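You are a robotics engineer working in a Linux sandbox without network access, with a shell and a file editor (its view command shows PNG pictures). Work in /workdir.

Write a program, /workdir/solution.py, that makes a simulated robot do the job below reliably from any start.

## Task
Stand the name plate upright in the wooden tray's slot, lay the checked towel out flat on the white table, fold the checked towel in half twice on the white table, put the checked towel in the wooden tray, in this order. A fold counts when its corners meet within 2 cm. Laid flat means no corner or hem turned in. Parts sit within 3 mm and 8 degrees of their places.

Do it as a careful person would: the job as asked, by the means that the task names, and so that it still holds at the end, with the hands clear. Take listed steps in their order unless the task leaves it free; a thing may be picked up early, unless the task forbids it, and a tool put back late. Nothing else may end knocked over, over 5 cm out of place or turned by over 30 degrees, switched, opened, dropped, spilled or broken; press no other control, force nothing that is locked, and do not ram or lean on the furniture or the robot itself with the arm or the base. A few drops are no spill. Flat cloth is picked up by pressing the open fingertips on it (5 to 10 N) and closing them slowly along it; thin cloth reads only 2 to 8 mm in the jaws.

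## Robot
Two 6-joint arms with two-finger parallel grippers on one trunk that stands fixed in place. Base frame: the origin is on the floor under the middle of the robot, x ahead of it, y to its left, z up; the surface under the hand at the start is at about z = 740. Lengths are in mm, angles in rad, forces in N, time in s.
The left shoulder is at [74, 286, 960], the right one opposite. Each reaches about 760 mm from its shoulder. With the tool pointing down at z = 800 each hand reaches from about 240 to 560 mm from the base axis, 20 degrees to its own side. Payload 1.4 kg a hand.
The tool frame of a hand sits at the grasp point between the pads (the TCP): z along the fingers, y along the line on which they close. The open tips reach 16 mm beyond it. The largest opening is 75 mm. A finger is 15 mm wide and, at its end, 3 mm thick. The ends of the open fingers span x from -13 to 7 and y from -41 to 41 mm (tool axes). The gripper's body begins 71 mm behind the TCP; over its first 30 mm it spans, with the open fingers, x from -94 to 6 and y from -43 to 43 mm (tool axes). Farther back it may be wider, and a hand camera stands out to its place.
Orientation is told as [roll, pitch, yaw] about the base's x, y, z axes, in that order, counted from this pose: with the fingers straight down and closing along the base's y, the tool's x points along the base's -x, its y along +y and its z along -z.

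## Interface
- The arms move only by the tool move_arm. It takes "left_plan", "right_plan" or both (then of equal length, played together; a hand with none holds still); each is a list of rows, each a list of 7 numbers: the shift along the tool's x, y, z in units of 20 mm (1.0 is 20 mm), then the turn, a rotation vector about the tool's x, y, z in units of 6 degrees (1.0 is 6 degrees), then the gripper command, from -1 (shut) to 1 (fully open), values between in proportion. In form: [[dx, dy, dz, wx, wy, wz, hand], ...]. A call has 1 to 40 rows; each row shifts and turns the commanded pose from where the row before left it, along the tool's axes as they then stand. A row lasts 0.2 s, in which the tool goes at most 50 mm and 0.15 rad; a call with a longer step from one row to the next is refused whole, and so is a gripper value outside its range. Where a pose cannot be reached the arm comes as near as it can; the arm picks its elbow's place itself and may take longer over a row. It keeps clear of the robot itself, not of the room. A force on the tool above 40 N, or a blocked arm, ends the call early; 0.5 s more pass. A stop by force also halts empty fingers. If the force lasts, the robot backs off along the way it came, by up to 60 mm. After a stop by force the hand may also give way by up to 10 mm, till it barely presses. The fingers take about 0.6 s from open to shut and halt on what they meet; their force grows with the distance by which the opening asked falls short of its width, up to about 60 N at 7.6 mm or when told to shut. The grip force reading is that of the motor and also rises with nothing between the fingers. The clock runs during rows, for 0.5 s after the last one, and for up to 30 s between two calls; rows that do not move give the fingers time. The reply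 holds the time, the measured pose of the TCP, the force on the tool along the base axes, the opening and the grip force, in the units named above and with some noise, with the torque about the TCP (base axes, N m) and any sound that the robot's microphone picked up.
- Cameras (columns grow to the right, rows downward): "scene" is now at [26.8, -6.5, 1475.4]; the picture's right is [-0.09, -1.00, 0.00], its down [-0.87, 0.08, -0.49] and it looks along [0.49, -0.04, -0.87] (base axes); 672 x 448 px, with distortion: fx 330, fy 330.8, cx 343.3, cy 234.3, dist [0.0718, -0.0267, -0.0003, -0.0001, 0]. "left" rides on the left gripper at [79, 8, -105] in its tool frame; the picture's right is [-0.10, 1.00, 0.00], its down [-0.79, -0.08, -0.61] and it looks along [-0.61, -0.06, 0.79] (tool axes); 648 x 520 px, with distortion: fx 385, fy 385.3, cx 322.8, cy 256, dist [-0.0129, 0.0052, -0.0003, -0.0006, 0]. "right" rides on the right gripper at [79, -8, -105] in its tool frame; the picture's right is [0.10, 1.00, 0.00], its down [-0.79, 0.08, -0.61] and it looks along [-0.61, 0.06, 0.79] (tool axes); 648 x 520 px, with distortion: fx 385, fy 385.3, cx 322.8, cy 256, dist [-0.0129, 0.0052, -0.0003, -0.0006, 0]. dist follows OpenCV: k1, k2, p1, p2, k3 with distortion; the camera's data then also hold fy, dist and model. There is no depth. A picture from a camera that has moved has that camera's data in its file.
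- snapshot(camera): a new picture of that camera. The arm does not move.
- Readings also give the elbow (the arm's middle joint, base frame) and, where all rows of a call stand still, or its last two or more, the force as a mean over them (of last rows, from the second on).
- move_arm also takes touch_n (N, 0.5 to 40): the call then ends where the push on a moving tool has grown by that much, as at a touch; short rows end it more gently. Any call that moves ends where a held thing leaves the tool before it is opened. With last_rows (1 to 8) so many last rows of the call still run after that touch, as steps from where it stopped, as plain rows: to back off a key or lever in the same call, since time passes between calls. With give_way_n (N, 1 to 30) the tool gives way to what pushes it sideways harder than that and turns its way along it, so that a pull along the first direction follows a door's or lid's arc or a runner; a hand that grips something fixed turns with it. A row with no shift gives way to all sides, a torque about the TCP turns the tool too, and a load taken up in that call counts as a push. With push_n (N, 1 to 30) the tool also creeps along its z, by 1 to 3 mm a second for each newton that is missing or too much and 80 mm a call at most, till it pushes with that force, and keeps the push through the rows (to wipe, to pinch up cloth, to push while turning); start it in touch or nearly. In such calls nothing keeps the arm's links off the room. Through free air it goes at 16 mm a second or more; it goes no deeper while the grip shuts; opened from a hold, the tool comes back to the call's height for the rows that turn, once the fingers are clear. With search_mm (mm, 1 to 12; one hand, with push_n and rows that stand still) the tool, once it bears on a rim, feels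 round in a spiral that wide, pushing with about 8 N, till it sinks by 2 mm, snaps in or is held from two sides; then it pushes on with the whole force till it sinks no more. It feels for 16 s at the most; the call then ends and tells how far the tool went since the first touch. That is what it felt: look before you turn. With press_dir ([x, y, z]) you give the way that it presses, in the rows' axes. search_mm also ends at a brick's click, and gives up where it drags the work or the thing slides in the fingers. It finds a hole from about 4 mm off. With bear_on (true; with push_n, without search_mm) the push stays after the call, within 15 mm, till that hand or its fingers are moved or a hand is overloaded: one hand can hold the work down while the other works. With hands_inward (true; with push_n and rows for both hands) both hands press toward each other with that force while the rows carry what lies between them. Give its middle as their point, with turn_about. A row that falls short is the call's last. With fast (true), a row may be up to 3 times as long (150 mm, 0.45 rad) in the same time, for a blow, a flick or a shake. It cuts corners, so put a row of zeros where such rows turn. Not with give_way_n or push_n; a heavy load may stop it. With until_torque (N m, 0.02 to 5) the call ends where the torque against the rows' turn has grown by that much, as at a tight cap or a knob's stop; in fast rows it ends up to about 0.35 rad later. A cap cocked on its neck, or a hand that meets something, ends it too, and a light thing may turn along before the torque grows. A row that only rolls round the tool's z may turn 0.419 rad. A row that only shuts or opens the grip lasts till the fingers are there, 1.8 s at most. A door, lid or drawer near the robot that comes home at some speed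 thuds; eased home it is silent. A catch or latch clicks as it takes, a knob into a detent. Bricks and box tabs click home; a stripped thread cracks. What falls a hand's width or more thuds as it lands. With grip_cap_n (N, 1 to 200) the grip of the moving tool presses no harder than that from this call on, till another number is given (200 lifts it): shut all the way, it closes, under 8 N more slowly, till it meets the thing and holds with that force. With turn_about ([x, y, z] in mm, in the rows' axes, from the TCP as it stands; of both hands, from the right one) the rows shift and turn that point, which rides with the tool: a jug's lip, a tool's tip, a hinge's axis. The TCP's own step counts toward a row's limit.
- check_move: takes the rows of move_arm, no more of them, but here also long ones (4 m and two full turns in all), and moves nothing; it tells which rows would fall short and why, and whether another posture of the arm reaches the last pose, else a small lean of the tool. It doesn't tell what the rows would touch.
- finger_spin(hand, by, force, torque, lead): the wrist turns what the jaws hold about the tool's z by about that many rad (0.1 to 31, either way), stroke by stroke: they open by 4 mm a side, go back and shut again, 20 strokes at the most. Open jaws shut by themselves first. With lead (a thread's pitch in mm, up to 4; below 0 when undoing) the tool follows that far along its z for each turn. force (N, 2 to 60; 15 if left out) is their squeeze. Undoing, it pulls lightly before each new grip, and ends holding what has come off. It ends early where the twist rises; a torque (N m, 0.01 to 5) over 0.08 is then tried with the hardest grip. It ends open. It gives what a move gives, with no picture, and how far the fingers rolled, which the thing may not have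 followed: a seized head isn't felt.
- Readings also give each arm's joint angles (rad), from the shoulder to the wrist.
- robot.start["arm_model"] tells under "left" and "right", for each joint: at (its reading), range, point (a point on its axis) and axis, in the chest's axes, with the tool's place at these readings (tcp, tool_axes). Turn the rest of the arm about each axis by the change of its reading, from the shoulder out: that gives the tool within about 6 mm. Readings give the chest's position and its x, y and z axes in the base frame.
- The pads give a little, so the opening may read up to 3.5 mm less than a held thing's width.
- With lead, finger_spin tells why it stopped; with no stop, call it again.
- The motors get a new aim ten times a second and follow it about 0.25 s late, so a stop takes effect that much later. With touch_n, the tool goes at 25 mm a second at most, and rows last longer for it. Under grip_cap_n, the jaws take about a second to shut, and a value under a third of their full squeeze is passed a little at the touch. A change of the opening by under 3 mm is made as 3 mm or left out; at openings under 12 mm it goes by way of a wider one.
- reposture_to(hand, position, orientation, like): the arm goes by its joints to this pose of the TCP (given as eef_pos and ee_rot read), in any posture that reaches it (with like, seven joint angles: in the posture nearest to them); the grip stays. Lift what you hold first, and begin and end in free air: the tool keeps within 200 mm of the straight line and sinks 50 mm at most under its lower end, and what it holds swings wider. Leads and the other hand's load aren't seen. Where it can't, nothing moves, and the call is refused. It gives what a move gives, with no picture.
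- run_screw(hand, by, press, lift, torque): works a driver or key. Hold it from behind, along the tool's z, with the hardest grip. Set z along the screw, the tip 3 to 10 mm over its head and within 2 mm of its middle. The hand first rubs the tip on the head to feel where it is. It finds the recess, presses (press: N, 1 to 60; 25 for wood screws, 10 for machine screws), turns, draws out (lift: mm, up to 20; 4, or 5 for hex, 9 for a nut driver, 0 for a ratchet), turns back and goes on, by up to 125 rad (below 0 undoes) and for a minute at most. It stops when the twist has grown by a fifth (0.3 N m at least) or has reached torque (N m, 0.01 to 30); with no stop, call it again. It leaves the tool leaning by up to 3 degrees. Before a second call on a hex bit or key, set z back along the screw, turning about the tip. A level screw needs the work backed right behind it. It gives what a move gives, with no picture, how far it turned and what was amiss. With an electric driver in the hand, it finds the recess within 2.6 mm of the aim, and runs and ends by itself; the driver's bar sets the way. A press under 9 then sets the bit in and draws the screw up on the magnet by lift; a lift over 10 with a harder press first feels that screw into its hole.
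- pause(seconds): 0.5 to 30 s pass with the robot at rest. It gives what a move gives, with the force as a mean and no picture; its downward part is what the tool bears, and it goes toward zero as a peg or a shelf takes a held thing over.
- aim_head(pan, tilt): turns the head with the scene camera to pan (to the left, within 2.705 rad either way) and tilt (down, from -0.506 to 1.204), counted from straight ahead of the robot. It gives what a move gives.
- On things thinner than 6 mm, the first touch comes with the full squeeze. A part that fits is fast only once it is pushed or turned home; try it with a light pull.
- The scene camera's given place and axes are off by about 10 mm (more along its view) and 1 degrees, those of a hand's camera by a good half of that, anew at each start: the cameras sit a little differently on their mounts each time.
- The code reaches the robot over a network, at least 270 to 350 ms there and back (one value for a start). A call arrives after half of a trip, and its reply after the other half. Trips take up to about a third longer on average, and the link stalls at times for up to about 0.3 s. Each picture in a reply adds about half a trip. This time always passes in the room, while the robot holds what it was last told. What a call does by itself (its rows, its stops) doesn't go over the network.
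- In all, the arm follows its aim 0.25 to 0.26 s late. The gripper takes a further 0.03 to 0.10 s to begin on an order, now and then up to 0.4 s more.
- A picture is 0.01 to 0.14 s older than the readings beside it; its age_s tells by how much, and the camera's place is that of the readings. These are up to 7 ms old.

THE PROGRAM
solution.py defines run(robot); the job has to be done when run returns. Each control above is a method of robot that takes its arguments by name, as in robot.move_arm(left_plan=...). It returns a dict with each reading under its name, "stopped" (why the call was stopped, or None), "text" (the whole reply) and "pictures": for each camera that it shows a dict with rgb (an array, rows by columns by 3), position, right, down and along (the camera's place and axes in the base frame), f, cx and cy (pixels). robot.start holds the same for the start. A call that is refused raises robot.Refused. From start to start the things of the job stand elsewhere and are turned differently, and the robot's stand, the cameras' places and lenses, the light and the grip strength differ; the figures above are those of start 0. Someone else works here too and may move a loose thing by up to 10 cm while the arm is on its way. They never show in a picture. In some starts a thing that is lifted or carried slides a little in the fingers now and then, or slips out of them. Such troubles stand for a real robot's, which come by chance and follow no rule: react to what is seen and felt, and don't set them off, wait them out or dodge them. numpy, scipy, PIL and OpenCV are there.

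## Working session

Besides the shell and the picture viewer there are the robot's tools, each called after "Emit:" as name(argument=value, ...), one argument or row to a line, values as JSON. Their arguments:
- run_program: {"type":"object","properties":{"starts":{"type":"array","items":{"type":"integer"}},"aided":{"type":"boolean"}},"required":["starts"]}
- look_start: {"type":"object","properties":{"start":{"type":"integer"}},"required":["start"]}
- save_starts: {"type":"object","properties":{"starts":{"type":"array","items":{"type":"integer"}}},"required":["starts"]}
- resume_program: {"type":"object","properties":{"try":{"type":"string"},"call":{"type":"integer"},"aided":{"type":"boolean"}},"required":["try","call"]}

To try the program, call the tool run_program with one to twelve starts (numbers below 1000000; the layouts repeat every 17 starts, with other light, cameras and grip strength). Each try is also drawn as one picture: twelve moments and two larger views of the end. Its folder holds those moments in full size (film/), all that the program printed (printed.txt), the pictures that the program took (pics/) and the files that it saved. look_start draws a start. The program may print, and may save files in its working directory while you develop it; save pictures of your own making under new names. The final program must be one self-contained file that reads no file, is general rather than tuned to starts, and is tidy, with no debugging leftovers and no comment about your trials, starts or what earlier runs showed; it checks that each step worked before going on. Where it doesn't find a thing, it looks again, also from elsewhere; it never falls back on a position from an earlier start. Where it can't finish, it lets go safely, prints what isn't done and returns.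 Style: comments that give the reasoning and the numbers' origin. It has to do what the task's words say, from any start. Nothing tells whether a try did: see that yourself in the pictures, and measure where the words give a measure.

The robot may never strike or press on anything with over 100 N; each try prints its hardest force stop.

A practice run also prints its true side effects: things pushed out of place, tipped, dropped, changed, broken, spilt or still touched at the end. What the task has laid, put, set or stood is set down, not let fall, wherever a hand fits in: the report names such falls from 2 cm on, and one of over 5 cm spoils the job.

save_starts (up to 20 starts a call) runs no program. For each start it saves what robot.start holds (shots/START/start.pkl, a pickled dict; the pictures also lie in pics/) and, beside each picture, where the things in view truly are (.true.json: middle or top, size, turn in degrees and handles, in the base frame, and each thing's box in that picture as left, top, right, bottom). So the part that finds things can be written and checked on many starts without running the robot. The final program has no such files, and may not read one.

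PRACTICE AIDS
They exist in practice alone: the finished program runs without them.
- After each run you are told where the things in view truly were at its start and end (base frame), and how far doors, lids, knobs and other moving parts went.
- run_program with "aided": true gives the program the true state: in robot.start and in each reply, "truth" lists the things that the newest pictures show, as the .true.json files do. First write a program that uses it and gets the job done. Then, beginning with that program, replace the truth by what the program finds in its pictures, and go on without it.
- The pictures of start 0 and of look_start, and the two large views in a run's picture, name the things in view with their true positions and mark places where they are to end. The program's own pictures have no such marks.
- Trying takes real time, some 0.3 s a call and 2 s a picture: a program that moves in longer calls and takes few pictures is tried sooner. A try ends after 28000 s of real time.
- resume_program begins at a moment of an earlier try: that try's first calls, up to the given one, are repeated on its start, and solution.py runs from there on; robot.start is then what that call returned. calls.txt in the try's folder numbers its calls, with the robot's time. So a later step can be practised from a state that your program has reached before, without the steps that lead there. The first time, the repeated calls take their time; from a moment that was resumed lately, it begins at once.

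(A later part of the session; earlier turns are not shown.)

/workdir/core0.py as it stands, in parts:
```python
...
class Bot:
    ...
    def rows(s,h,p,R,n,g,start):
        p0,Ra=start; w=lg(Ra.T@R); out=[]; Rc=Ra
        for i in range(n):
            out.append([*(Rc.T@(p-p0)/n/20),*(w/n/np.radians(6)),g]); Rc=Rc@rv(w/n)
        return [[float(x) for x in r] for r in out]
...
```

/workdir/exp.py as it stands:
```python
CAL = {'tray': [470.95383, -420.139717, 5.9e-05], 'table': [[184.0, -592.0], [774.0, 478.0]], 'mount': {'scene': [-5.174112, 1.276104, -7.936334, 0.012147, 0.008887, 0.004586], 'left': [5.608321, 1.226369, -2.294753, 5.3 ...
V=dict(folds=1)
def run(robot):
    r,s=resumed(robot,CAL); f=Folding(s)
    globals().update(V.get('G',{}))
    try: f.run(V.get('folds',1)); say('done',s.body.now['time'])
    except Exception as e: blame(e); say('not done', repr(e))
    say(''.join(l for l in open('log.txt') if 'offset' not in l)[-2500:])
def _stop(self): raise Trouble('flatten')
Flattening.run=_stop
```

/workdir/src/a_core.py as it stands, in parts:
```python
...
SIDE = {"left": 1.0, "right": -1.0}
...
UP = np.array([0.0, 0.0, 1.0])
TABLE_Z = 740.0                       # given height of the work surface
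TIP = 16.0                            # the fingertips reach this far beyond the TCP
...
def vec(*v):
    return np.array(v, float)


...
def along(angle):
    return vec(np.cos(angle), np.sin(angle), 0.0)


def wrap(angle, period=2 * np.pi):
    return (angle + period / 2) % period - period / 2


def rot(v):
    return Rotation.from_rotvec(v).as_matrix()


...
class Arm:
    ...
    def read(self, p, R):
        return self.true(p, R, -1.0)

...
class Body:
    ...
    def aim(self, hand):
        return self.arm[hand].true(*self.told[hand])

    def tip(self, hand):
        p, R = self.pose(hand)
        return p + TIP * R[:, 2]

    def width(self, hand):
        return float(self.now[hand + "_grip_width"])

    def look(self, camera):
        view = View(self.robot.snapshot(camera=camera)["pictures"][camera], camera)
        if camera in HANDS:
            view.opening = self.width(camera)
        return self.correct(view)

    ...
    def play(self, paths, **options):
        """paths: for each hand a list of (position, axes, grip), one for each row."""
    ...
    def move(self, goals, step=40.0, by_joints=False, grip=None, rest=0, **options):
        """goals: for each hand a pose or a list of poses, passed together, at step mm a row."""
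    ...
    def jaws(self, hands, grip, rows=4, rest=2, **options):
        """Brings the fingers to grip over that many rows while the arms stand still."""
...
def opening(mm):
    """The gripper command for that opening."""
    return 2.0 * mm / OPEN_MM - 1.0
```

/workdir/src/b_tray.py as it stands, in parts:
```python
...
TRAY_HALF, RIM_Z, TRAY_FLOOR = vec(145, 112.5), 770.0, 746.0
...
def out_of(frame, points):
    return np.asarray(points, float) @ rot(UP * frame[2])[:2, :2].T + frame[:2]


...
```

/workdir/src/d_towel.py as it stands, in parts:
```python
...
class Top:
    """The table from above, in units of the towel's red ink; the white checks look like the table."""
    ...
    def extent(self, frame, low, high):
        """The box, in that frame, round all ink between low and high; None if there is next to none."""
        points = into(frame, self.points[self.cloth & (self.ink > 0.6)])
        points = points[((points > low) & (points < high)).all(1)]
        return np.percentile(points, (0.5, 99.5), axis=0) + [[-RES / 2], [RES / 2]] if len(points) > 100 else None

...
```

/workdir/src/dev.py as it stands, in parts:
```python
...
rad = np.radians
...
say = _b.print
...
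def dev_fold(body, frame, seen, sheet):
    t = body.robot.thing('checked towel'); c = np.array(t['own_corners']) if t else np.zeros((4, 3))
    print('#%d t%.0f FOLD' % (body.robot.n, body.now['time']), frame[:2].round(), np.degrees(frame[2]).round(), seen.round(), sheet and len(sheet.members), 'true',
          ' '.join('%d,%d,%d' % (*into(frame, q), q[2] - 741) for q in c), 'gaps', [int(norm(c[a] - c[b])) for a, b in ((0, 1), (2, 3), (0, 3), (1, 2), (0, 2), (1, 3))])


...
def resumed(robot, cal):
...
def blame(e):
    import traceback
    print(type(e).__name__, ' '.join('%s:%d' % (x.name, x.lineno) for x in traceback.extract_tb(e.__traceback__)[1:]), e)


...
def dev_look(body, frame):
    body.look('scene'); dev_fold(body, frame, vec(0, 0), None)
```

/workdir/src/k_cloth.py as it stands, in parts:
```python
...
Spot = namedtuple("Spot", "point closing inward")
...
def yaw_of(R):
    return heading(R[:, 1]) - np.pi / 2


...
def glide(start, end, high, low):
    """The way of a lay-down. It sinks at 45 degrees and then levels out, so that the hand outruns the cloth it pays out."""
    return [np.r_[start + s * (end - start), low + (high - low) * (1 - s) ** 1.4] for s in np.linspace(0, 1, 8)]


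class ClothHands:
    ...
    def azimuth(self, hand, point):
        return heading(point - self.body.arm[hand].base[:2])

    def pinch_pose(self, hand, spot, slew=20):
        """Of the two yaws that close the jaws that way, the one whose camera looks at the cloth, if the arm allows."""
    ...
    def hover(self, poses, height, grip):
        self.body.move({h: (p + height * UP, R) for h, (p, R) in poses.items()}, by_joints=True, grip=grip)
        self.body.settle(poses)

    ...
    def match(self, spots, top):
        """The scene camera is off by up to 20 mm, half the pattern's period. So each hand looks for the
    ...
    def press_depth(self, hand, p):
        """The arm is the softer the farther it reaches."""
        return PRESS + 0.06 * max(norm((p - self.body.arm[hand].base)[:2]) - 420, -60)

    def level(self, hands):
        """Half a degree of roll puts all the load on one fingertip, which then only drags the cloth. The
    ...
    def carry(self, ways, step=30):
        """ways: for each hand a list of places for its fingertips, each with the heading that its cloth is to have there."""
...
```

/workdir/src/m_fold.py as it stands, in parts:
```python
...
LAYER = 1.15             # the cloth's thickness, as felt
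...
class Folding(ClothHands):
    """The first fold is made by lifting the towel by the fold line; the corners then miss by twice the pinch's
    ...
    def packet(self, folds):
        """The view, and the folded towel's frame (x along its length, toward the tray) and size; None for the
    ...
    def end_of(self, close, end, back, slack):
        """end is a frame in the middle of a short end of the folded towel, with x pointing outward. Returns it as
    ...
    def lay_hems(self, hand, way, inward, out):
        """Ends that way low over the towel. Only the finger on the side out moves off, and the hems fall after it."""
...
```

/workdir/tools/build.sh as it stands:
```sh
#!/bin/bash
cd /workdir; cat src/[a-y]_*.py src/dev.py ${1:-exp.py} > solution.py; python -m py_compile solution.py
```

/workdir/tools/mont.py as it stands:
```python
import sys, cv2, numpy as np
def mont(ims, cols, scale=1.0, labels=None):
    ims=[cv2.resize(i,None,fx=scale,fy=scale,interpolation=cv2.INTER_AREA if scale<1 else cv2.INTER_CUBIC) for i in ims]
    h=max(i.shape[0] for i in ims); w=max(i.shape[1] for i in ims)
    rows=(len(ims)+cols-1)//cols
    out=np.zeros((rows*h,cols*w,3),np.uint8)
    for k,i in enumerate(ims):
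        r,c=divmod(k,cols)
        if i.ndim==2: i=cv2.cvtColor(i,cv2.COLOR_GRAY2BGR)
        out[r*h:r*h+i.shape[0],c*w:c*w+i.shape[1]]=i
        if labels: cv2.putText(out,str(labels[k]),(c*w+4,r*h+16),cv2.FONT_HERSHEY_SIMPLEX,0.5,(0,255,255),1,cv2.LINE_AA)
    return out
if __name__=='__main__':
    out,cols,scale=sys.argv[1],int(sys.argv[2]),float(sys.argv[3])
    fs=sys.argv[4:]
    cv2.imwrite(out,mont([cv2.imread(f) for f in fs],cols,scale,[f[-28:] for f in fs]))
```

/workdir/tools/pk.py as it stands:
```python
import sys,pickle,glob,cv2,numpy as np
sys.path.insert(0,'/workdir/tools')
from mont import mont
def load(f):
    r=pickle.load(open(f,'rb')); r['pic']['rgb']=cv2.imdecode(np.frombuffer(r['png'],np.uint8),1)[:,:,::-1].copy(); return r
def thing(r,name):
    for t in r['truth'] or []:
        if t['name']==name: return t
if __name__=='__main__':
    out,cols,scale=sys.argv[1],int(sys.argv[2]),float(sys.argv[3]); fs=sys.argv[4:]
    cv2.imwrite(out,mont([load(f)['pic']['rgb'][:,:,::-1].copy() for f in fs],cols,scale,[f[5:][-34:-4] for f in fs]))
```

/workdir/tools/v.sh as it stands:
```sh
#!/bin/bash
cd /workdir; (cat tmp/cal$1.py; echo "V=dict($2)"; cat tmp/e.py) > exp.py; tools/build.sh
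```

View /workdir/tmp/a.png

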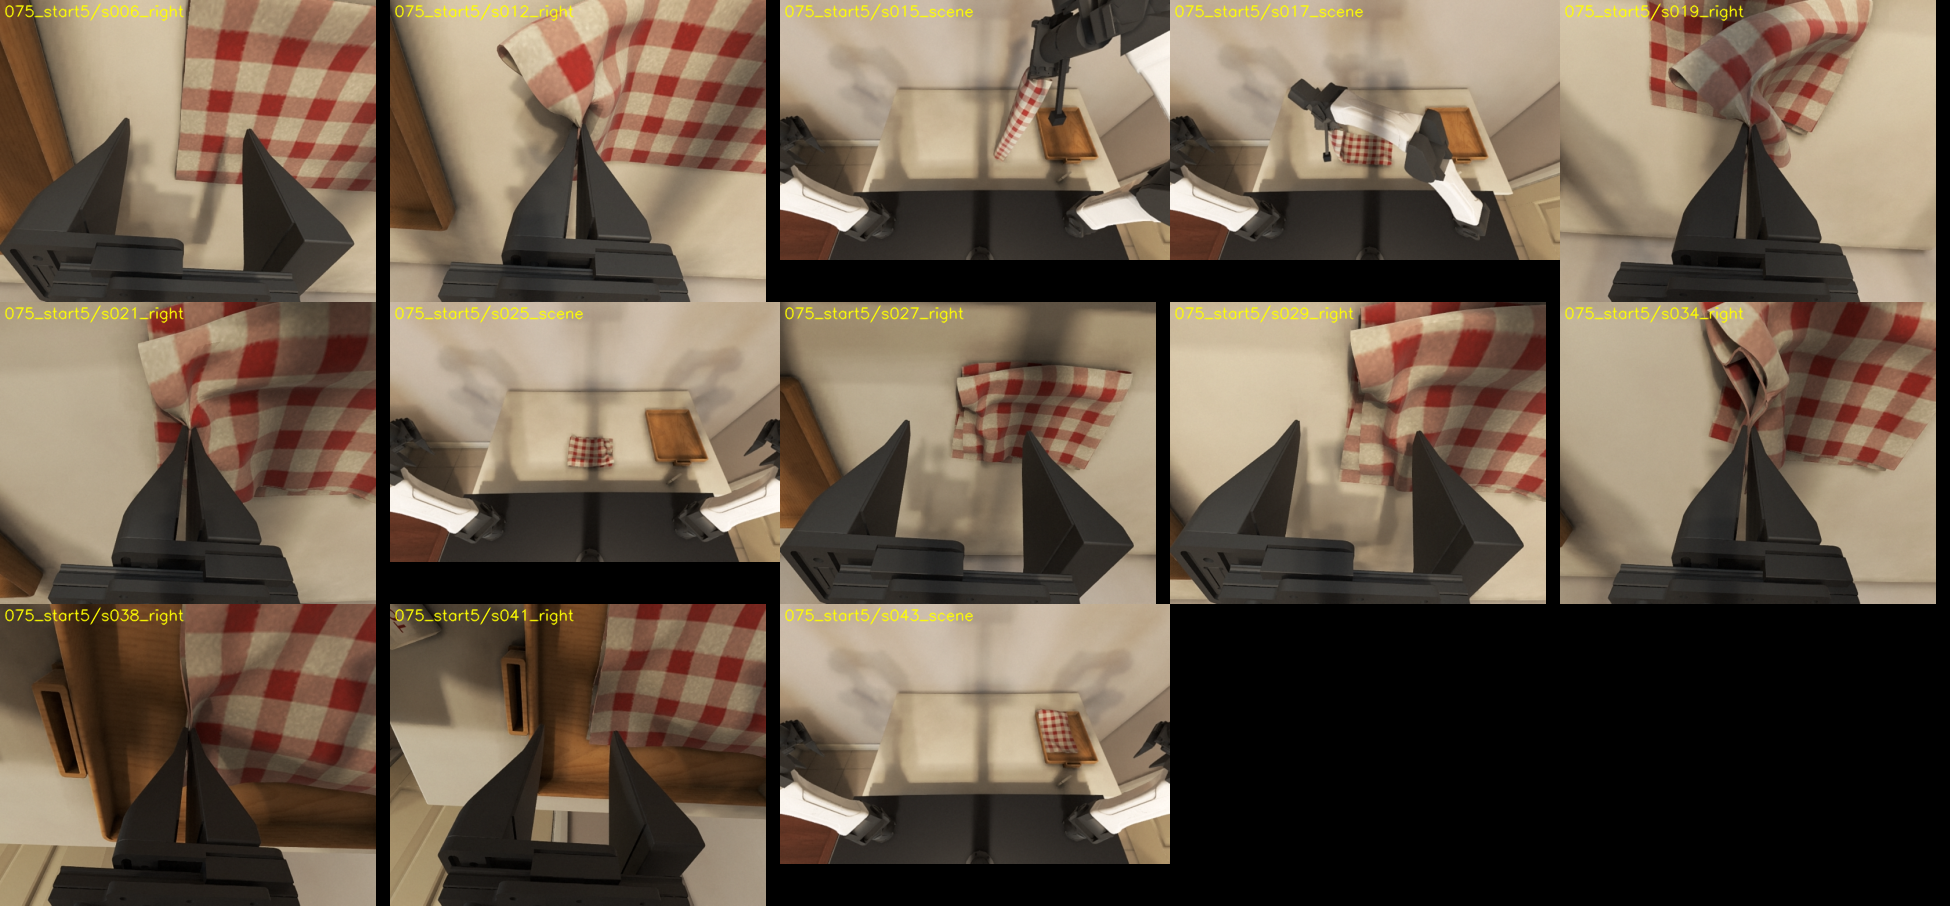

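```bash
cd /workdir
cat > tmp/e.py <<'E'
def take2(self, hand, top, end, layers, v=0.0, bite=24.0, gap=11.0, scoop=0.0, back=60):
    body, thick = self.body, layers * LAYER
    far=-np.sign(np.sin(end[2]))
    spot = Spot(out_of(end,(0,far*v)), end[2], self.azimuth(hand, end[:2]) - SIDE[hand] * 0.3)
    shifts, views = self.match({hand: spot}, top)
    end = self.end_of(views[hand], end + np.r_[shifts[hand], 0], 60, 30); out=along(end[2])
    pin = np.r_[out_of(end, (-bite, far*v)), TABLE_Z + thick]
    p, upright = self.pinch_pose(hand, Spot(pin[:2], end[2], spot.inward), 10)
    def roll(width): return rot(np.arcsin(thick / (width + 3)) * np.cross(UP, out))
    def pose(inner, R, width): return inner + width / 2 * R[:, 1] * np.sign(R[:, 1] @ out) - TIP * R[:, 2], R
    wide, R = bite + gap, roll(bite + gap) @ upright
    self.hover({hand: pose(pin, R, wide)}, 25, opening(wide)); d=self.press_depth(hand, p)
    body.move({hand: [pose(pin + height * UP, R, wide) for height in (10, -d)]}, step=9, rest=1)
    self.level([hand])
    p, R = body.aim(hand)
    inner, R = p - pose(np.zeros(3), R, wide)[0], roll(bite) @ roll(wide).T @ R
    self.holds[hand] = end[2] + np.pi - yaw_of(upright)
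    if not scoop:
        if body.play({hand: [(*pose(inner, R, width), opening(width)) for width in np.r_[wide - 5:0:-5, 0, 0, 0]]}): body.jaws([hand], -1.0, rows=2)
    else:
        w=V.get('w1',15.0)
        body.play({hand: [(*pose(inner, R, width), opening(width)) for width in list(np.linspace(wide,w,5)[1:])+[w,w]]}); body.look(hand); say('w',body.width(hand))
        y=R[:,1]*np.sign(R[:,1]@out); outer=inner+w*y; rows=[]
        for s in np.linspace(0,1,7)[1:]:
            A=rot(s*rad(scoop)*np.cross(UP,out))@R; y=A[:,1]*np.sign(A[:,1]@out)
            o=outer+min(1,1.5*s)*(d-V.get('rest',0))*UP-s*V.get('adv',10)*out
            rows.append((*pose(o-w*y,A,w),opening(w)))
        body.play({hand:rows}); body.look(hand)
        body.play({hand:[(*pose(o-width*y,A,width),opening(width)) for width in (w/2,0,0,0)]})
    say('closed',body.width(hand),body.tip(hand)-pin); body.look(hand)
    return pin,end,upright
def run(robot):
    r,s=resumed(robot,CAL); f=Folding(s); b=s.body; hand=V.get('hand','right'); v=V.get('v',0); bite=V.get('bite',24)
    try:
        top,frame,size=f.packet(1)
        if hand=='left': frame[2]+=np.pi
        pin,end,up=take2(f,hand,top,np.r_[out_of(frame,(size[0]/2,0)),frame[2]],2,v=v,bite=bite,scoop=V.get('scoop',0))
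        on=-along(end[2]); far=np.sign(np.sin(end[2])); inward=end[2]+np.pi
        high=pin+V.get('hi',(40,200))[0]*on+V.get('hi',(40,200))[1]*UP
        low=np.r_[(pin+(437-bite-55)*on+vec(-v,0,0))[:2],inward]
        if V.get('scoop'):
            p,R=b.aim(hand); b.move({hand:(p+40*UP,R)},step=12); b.look(hand); dev_fold(b,end,vec(0,0),None)
        f.carry({hand:[(pin+10*on+(100 if V.get('scoop') else 60)*UP,inward)]},step=14); b.look(hand); dev_fold(b,end,vec(0,0),None)
        def arc(end):
            goal = np.r_[out_of(end, (V.get('short',4)-bite, far*v)), TABLE_Z + 14]
            return [goal + (high - goal) * (1 - np.sin(a), 1 - np.sin(a), np.cos(a) ** 1.3) for a in np.linspace(0, 1.57, 8)]
        f.carry({hand: [(tip, inward) for tip in arc(low)[:4]]}, step=17)
        close = Top(b.look(hand), s.table, s.tray)
        low = f.end_of(close, f.end_of(close, low, 55, 60), 55, 30); dev_fold(b, low, vec(0, 0), None)
        f.lay_hems(hand, arc(low)[4:], low[2], along(low[2])); b.look(hand)
        f.packet(2)
    except Exception as e: blame(e); say('not done', repr(e))
    say(V,''.join(l for l in open('log.txt') if 'offset' not in l and 'level' not in l)[-2500:])
E
tools/v.sh 57_5 "v=55,bite=23"; python -c "import solution"
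```

```text
(no output)
```

Emit:
resume_program(
  try="057_start5",
  call=152,
  aided=true,
)

```text
start 5: the program ran to its end; ended at 377 s after 21 calls; force stops 0; side effects: none; picture: runs/076_start5/film.png
truly, at the start (base frame, mm): name plate middle [238.0, -357.0, 768.0], turned -58.0 degrees; checked towel middle [447.0, 238.0, 759.0], its own corners [[408.0, 245.0, 741.0], [339.0, 164.0, 770.0], [445.0, 144.0, 741.0], [608.0, 287.0, 741.0]], 30% lying open; white table top [480.0, -55.0, 740.0], turned -90.0 degrees; linen tray top [470.0, -420.0, 746.0], turned -90.0 degrees; wooden tray middle [461.0, -420.0, 755.0], turned -90.0 degrees
truly, at the end (base frame, mm): name plate middle [238.0, -357.0, 768.0], turned -58.0 degrees; checked towel middle [446.0, 74.0, 745.0], its own corners [[512.0, 189.0, 755.0], [502.0, 174.0, 767.0], [481.0, 191.0, 741.0], [489.0, 188.0, 742.0]], 27% lying open; white table top [480.0, -55.0, 740.0], turned -90.0 degrees; linen tray top [470.0, -420.0, 746.0], turned -90.0 degrees; wooden tray middle [461.0, -420.0, 755.0], turned -90.0 degrees
closed 4.7 [ 5.4 -4.5  4.6]
{'v': 55, 'bite': 23} #2 t340 FOLD [426.   4.] -90.0 [434. 158.] 44 true 217,72,1 216,69,0 -217,63,0 -212,69,2 gaps [3, 8, 430, 434, 435, 429]
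   end [ 5.2 -1.1] [-60.3 -20.1   5.2  77.4] -89.0
#12 t356 FOLD [ 429. -216.] -89.0 [0. 0.] None true -32,66,65 -31,62,63 -434,65,0 -430,71,2 gaps [4, 7, 402, 407, 407, 403]
   end [11.4 -4.8] [-55.3 -83.3  11.4 -44. ] 97.3
   end [-1.8  2.3] [-55.8 -76.2  -1.8 -38.1] 98.9
#14 t361 FOLD [424. 176.] 99.0 [0. 0.] None true -151,-41,164 -152,-37,160 1,-60,0 -3,-67,2 gaps [5, 8, 220, 222, 225, 218]
   lag [-4.5  3.3 -8. ]
#21 t377 FOLD [444.  75.] -86.0 [216. 176.] 17 true -109,75,14 -94,64,26 -113,45,0 -109,52,1 gaps [21, 8, 26, 37, 34, 31]
```

```bash
cd /workdir; tools/v.sh 57_5 "v=0,bite=24,scoop=40"
```

```text
(no output)
```

Emit:
resume_program(
  try="057_start5",
  call=152,
  aided=true,
)

```text
start 5: the program ran to its end; ended at 383 s after 27 calls; force stops 0; side effects: none; picture: runs/077_start5/film.png
truly, at the start (base frame, mm): name plate middle [238.0, -357.0, 768.0], turned -58.0 degrees; checked towel middle [447.0, 238.0, 759.0], its own corners [[408.0, 245.0, 741.0], [339.0, 164.0, 770.0], [445.0, 144.0, 741.0], [608.0, 287.0, 741.0]], 30% lying open; white table top [480.0, -55.0, 740.0], turned -90.0 degrees; linen tray top [470.0, -420.0, 746.0], turned -90.0 degrees; wooden tray middle [461.0, -420.0, 755.0], turned -90.0 degrees
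truly, at the end (base frame, mm): name plate middle [238.0, -357.0, 768.0], turned -58.0 degrees; checked towel middle [427.0, 70.0, 746.0], its own corners [[495.0, 190.0, 746.0], [505.0, 10.0, 742.0], [490.0, 199.0, 741.0], [499.0, 186.0, 742.0]], 29% lying open; white table top [480.0, -55.0, 740.0], turned -90.0 degrees; linen tray top [470.0, -420.0, 746.0], turned -90.0 degrees; wooden tray middle [461.0, -420.0, 755.0], turned -90.0 degrees
w 14.8
closed 2.0 [0.2 0.6 6.7]
{'v': 0, 'bite': 24, 'scoop': 40} #2 t340 FOLD [426.   4.] -90.0 [434. 158.] 44 true 217,72,1 216,69,0 -217,63,0 -212,69,2 gaps [3, 8, 430, 434, 435, 429]
   end [ 3.7 -2.3] [-60.6 -74.1   3.7  76.2] -88.5
#16 t359 FOLD [ 428. -217.] -88.0 [0. 0.] None true 0,61,29 1,58,20 -430,68,0 -425,75,2 gaps [9, 8, 426, 432, 430, 428]
#18 t362 FOLD [ 428. -217.] -88.0 [0. 0.] None true -30,67,95 6,65,1 -430,69,0 -425,75,2 gaps [101, 7, 406, 437, 411, 433]
   end [35.3 -4.6] [-55.7 -83.1  35.3  49.7] 86.5
   end [-1.1  1.1] [-55.7 -77.4  -1.1  55. ] 88.0
#20 t367 FOLD [423. 199.] 88.0 [0. 0.] None true -131,-50,144 -246,-88,0 1,-61,0 -11,-71,1 gaps [188, 15, 187, 248, 196, 235]
   lag [-1.6  1.6 -5.3]
#27 t383 FOLD [436.  75.] -40.0 [270. 256.] 13 true -27,126,5 94,-5,1 -37,130,0 -22,125,1 gaps [180, 15, 6, 189, 11, 176]
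```

```bash
cd /workdir; python tools/pk.py tmp/a.png 5 0.58 $(ls runs/076_start5/s0*.pkl | tail -n +4) $(ls runs/077_start5/s0*.pkl | tail -n +4)
```

```text
(no output)
```

View /workdir/tmp/a.png

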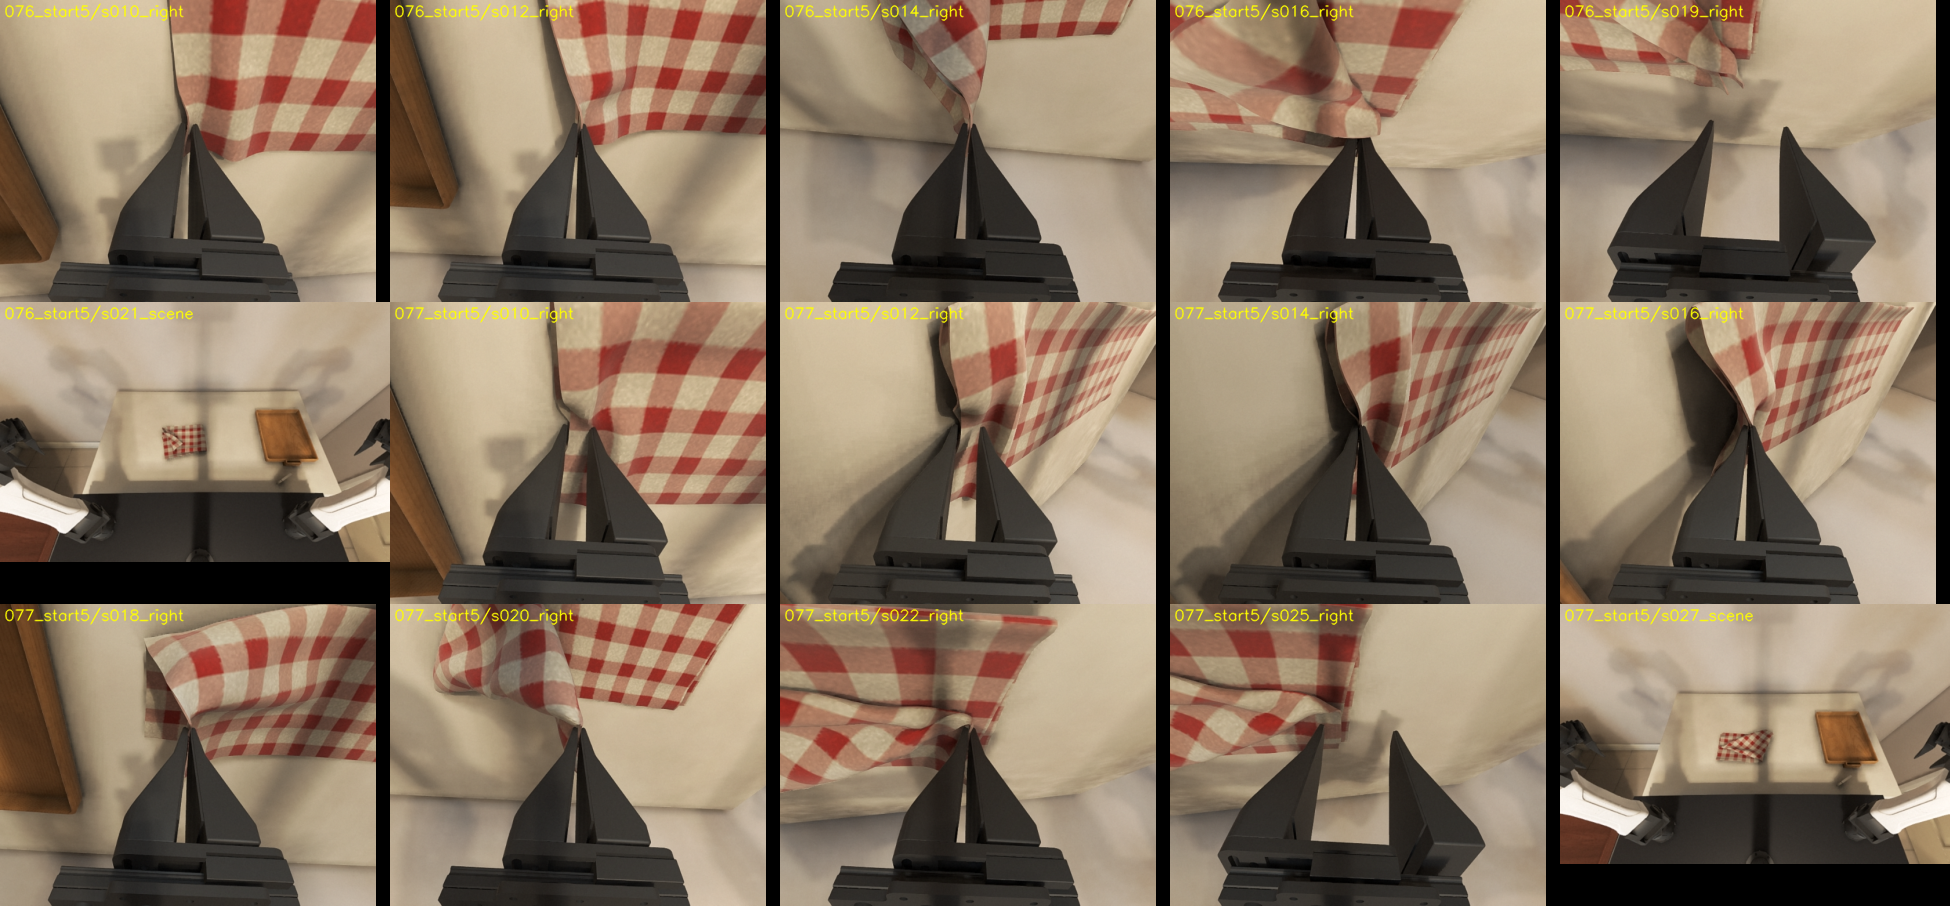

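```bash
cd /workdir
python - <<'E'
s=open('tmp/e.py').read(); a=s.index('def run(robot)')
h=s[:a].replace("""    shifts, views = self.match({hand: spot}, top)
    end = self.end_of(views[hand], end + np.r_[shifts[hand], 0], 60, 30); out=along(end[2])
""","""    shifts, views = self.match({hand: spot}, top); end=end + np.r_[shifts[hand], 0]
    if side:
        box=views[hand].extent(end,(-50,far*v-35),(30,far*v+35)); say('edge',box.ravel()); end[:2]=out_of(end,(box[1,0],0))
    else: end = self.end_of(views[hand], end, 60, 30)
    out=along(end[2])
""").replace("back=60):","side=False):").replace("far=-np.sign(np.sin(end[2]))","far=1 if side else -np.sign(np.sin(end[2]))")
open('tmp/head.py','w').write(h); open('tmp/eF.py','w').write(s[a:])
open('tmp/eS.py','w').write('''def run(robot):
    r,s=resumed(robot,CAL); f=Folding(s); b=s.body; hand='right'; bite=V.get('bite',24); tray=s.tray
    try:
        top,frame,size=f.packet(2); frame[2]=np.pi+wrap(frame[2],np.pi/2)
        pin,end,up=take2(f,hand,top,np.r_[out_of(frame,(size[1]/2,0)),frame[2]],4,v=V.get('v',0),bite=bite,side=True)
        on=-along(end[2]); inward=end[2]+np.pi
        f.carry({hand:[(pin+15*on+60*UP,inward)]},step=14); b.look(hand); dev_fold(b,end,vec(0,0),None); say('w',b.width(hand))
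        hanging=157-bite; goal=tray[2]-np.pi/2
        way = glide(out_of(tray, (0,-TRAY_HALF[1]-5)), out_of(tray, (0, 55)), RIM_Z + hanging, TRAY_FLOOR + 14)
        f.carry({hand: [(pin+70*on+(hanging+80)*UP, inward), (way[0] + 50 * UP, goal)]}, step=20); dev_look(b,tray); b.look(hand)
        f.lay_hems(hand, way, goal, -along(goal)); b.look(hand); f.look(); dev_fold(b,tray,vec(0,0),None)
    except Exception as e: blame(e); say('not done', repr(e))
    say(V,''.join(l for l in open('log.txt') if 'offset' not in l and 'level' not in l)[-2500:])
''')
E
cat > tools/v.sh <<'E'
#!/bin/bash
# v.sh CAL "k=v" [script letter]
cd /workdir; (cat tmp/cal$1.py; echo "V=dict($2)"; cat tmp/head.py tmp/e$3.py) > exp.py; tools/build.sh; python -c "import solution"
E
tools/v.sh 57_5 "bite=24" S
```

```text
(no output)
```

Emit:
resume_program(
  try="070_start5",
  call=176,
  aided=true,
)

```text
start 5: the program ran to its end; ended at 426 s after 26 calls; force stops 0; side effects: none; picture: runs/078_start5/film.png
truly, at the start (base frame, mm): name plate middle [238.0, -357.0, 768.0], turned -58.0 degrees; checked towel middle [447.0, 238.0, 759.0], its own corners [[408.0, 245.0, 741.0], [339.0, 164.0, 770.0], [445.0, 144.0, 741.0], [608.0, 287.0, 741.0]], 30% lying open; white table top [480.0, -55.0, 740.0], turned -90.0 degrees; linen tray top [470.0, -420.0, 746.0], turned -90.0 degrees; wooden tray middle [461.0, -420.0, 755.0], turned -90.0 degrees
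truly, at the end (base frame, mm): name plate middle [238.0, -357.0, 768.0], turned -58.0 degrees; checked towel middle [464.0, -433.0, 757.0], its own corners [[554.0, -468.0, 748.0], [542.0, -504.0, 747.0], [551.0, -447.0, 747.0], [550.0, -468.0, 747.0]], 22% lying open; white table top [480.0, -55.0, 740.0], turned -90.0 degrees; linen tray top [470.0, -420.0, 746.0], turned -90.0 degrees; wooden tray middle [461.0, -420.0, 755.0], turned -90.0 degrees
edge [-51.  -35.   -0.7  35.1]
closed 3.1 [-2.3  4.4  1.4]
w 2.7
{'bite': 24} #2 t379 FOLD [421.  60.] -90.0 [211. 158.] 20 true -110,59,3 -103,60,5 -110,66,0 -105,72,0 gaps [7, 7, 14, 10, 7, 13]
#15 t400 FOLD [341.  66.] 180.0 [0. 0.] None true -138,-101,4 -140,-94,5 -142,-103,0 -149,-98,0 gaps [7, 8, 12, 10, 6, 11]
#18 t411 FOLD [ 471. -420.] 0.0 [0. 0.] None true 38,-77,64 47,-91,66 9,-82,51 29,-81,53 gaps [16, 20, 14, 41, 32, 24]
   lag [0.3 1.3 0.9]
#26 t425 FOLD [ 471. -420.] 0.0 [0. 0.] None true 83,-47,7 71,-83,6 80,-26,6 79,-47,6 gaps [37, 21, 4, 57, 21, 36]
```

```bash
cd /workdir; python tools/pk.py tmp/a.png 5 0.58 $(ls runs/078_start5/s0*.pkl | tail -n +2)
```

```text
(no output)
```

```bash
cd /workdir && ls && wc -l src/*.py
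```

```text
__pycache__
core0.py
exp.py
exp_cloth.py
exp_plate.py
expc.py
old
pics
runs
shots
solution.py
src
start0
tmp
tools
   391 src/a_core.py
   163 src/b_tray.py
   154 src/c_plate.py
   275 src/d_towel.py
    98 src/dev.py
   311 src/j_job.py
   256 src/k_cloth.py
   289 src/l_flat.py
   147 src/m_fold.py
  2084 total
```

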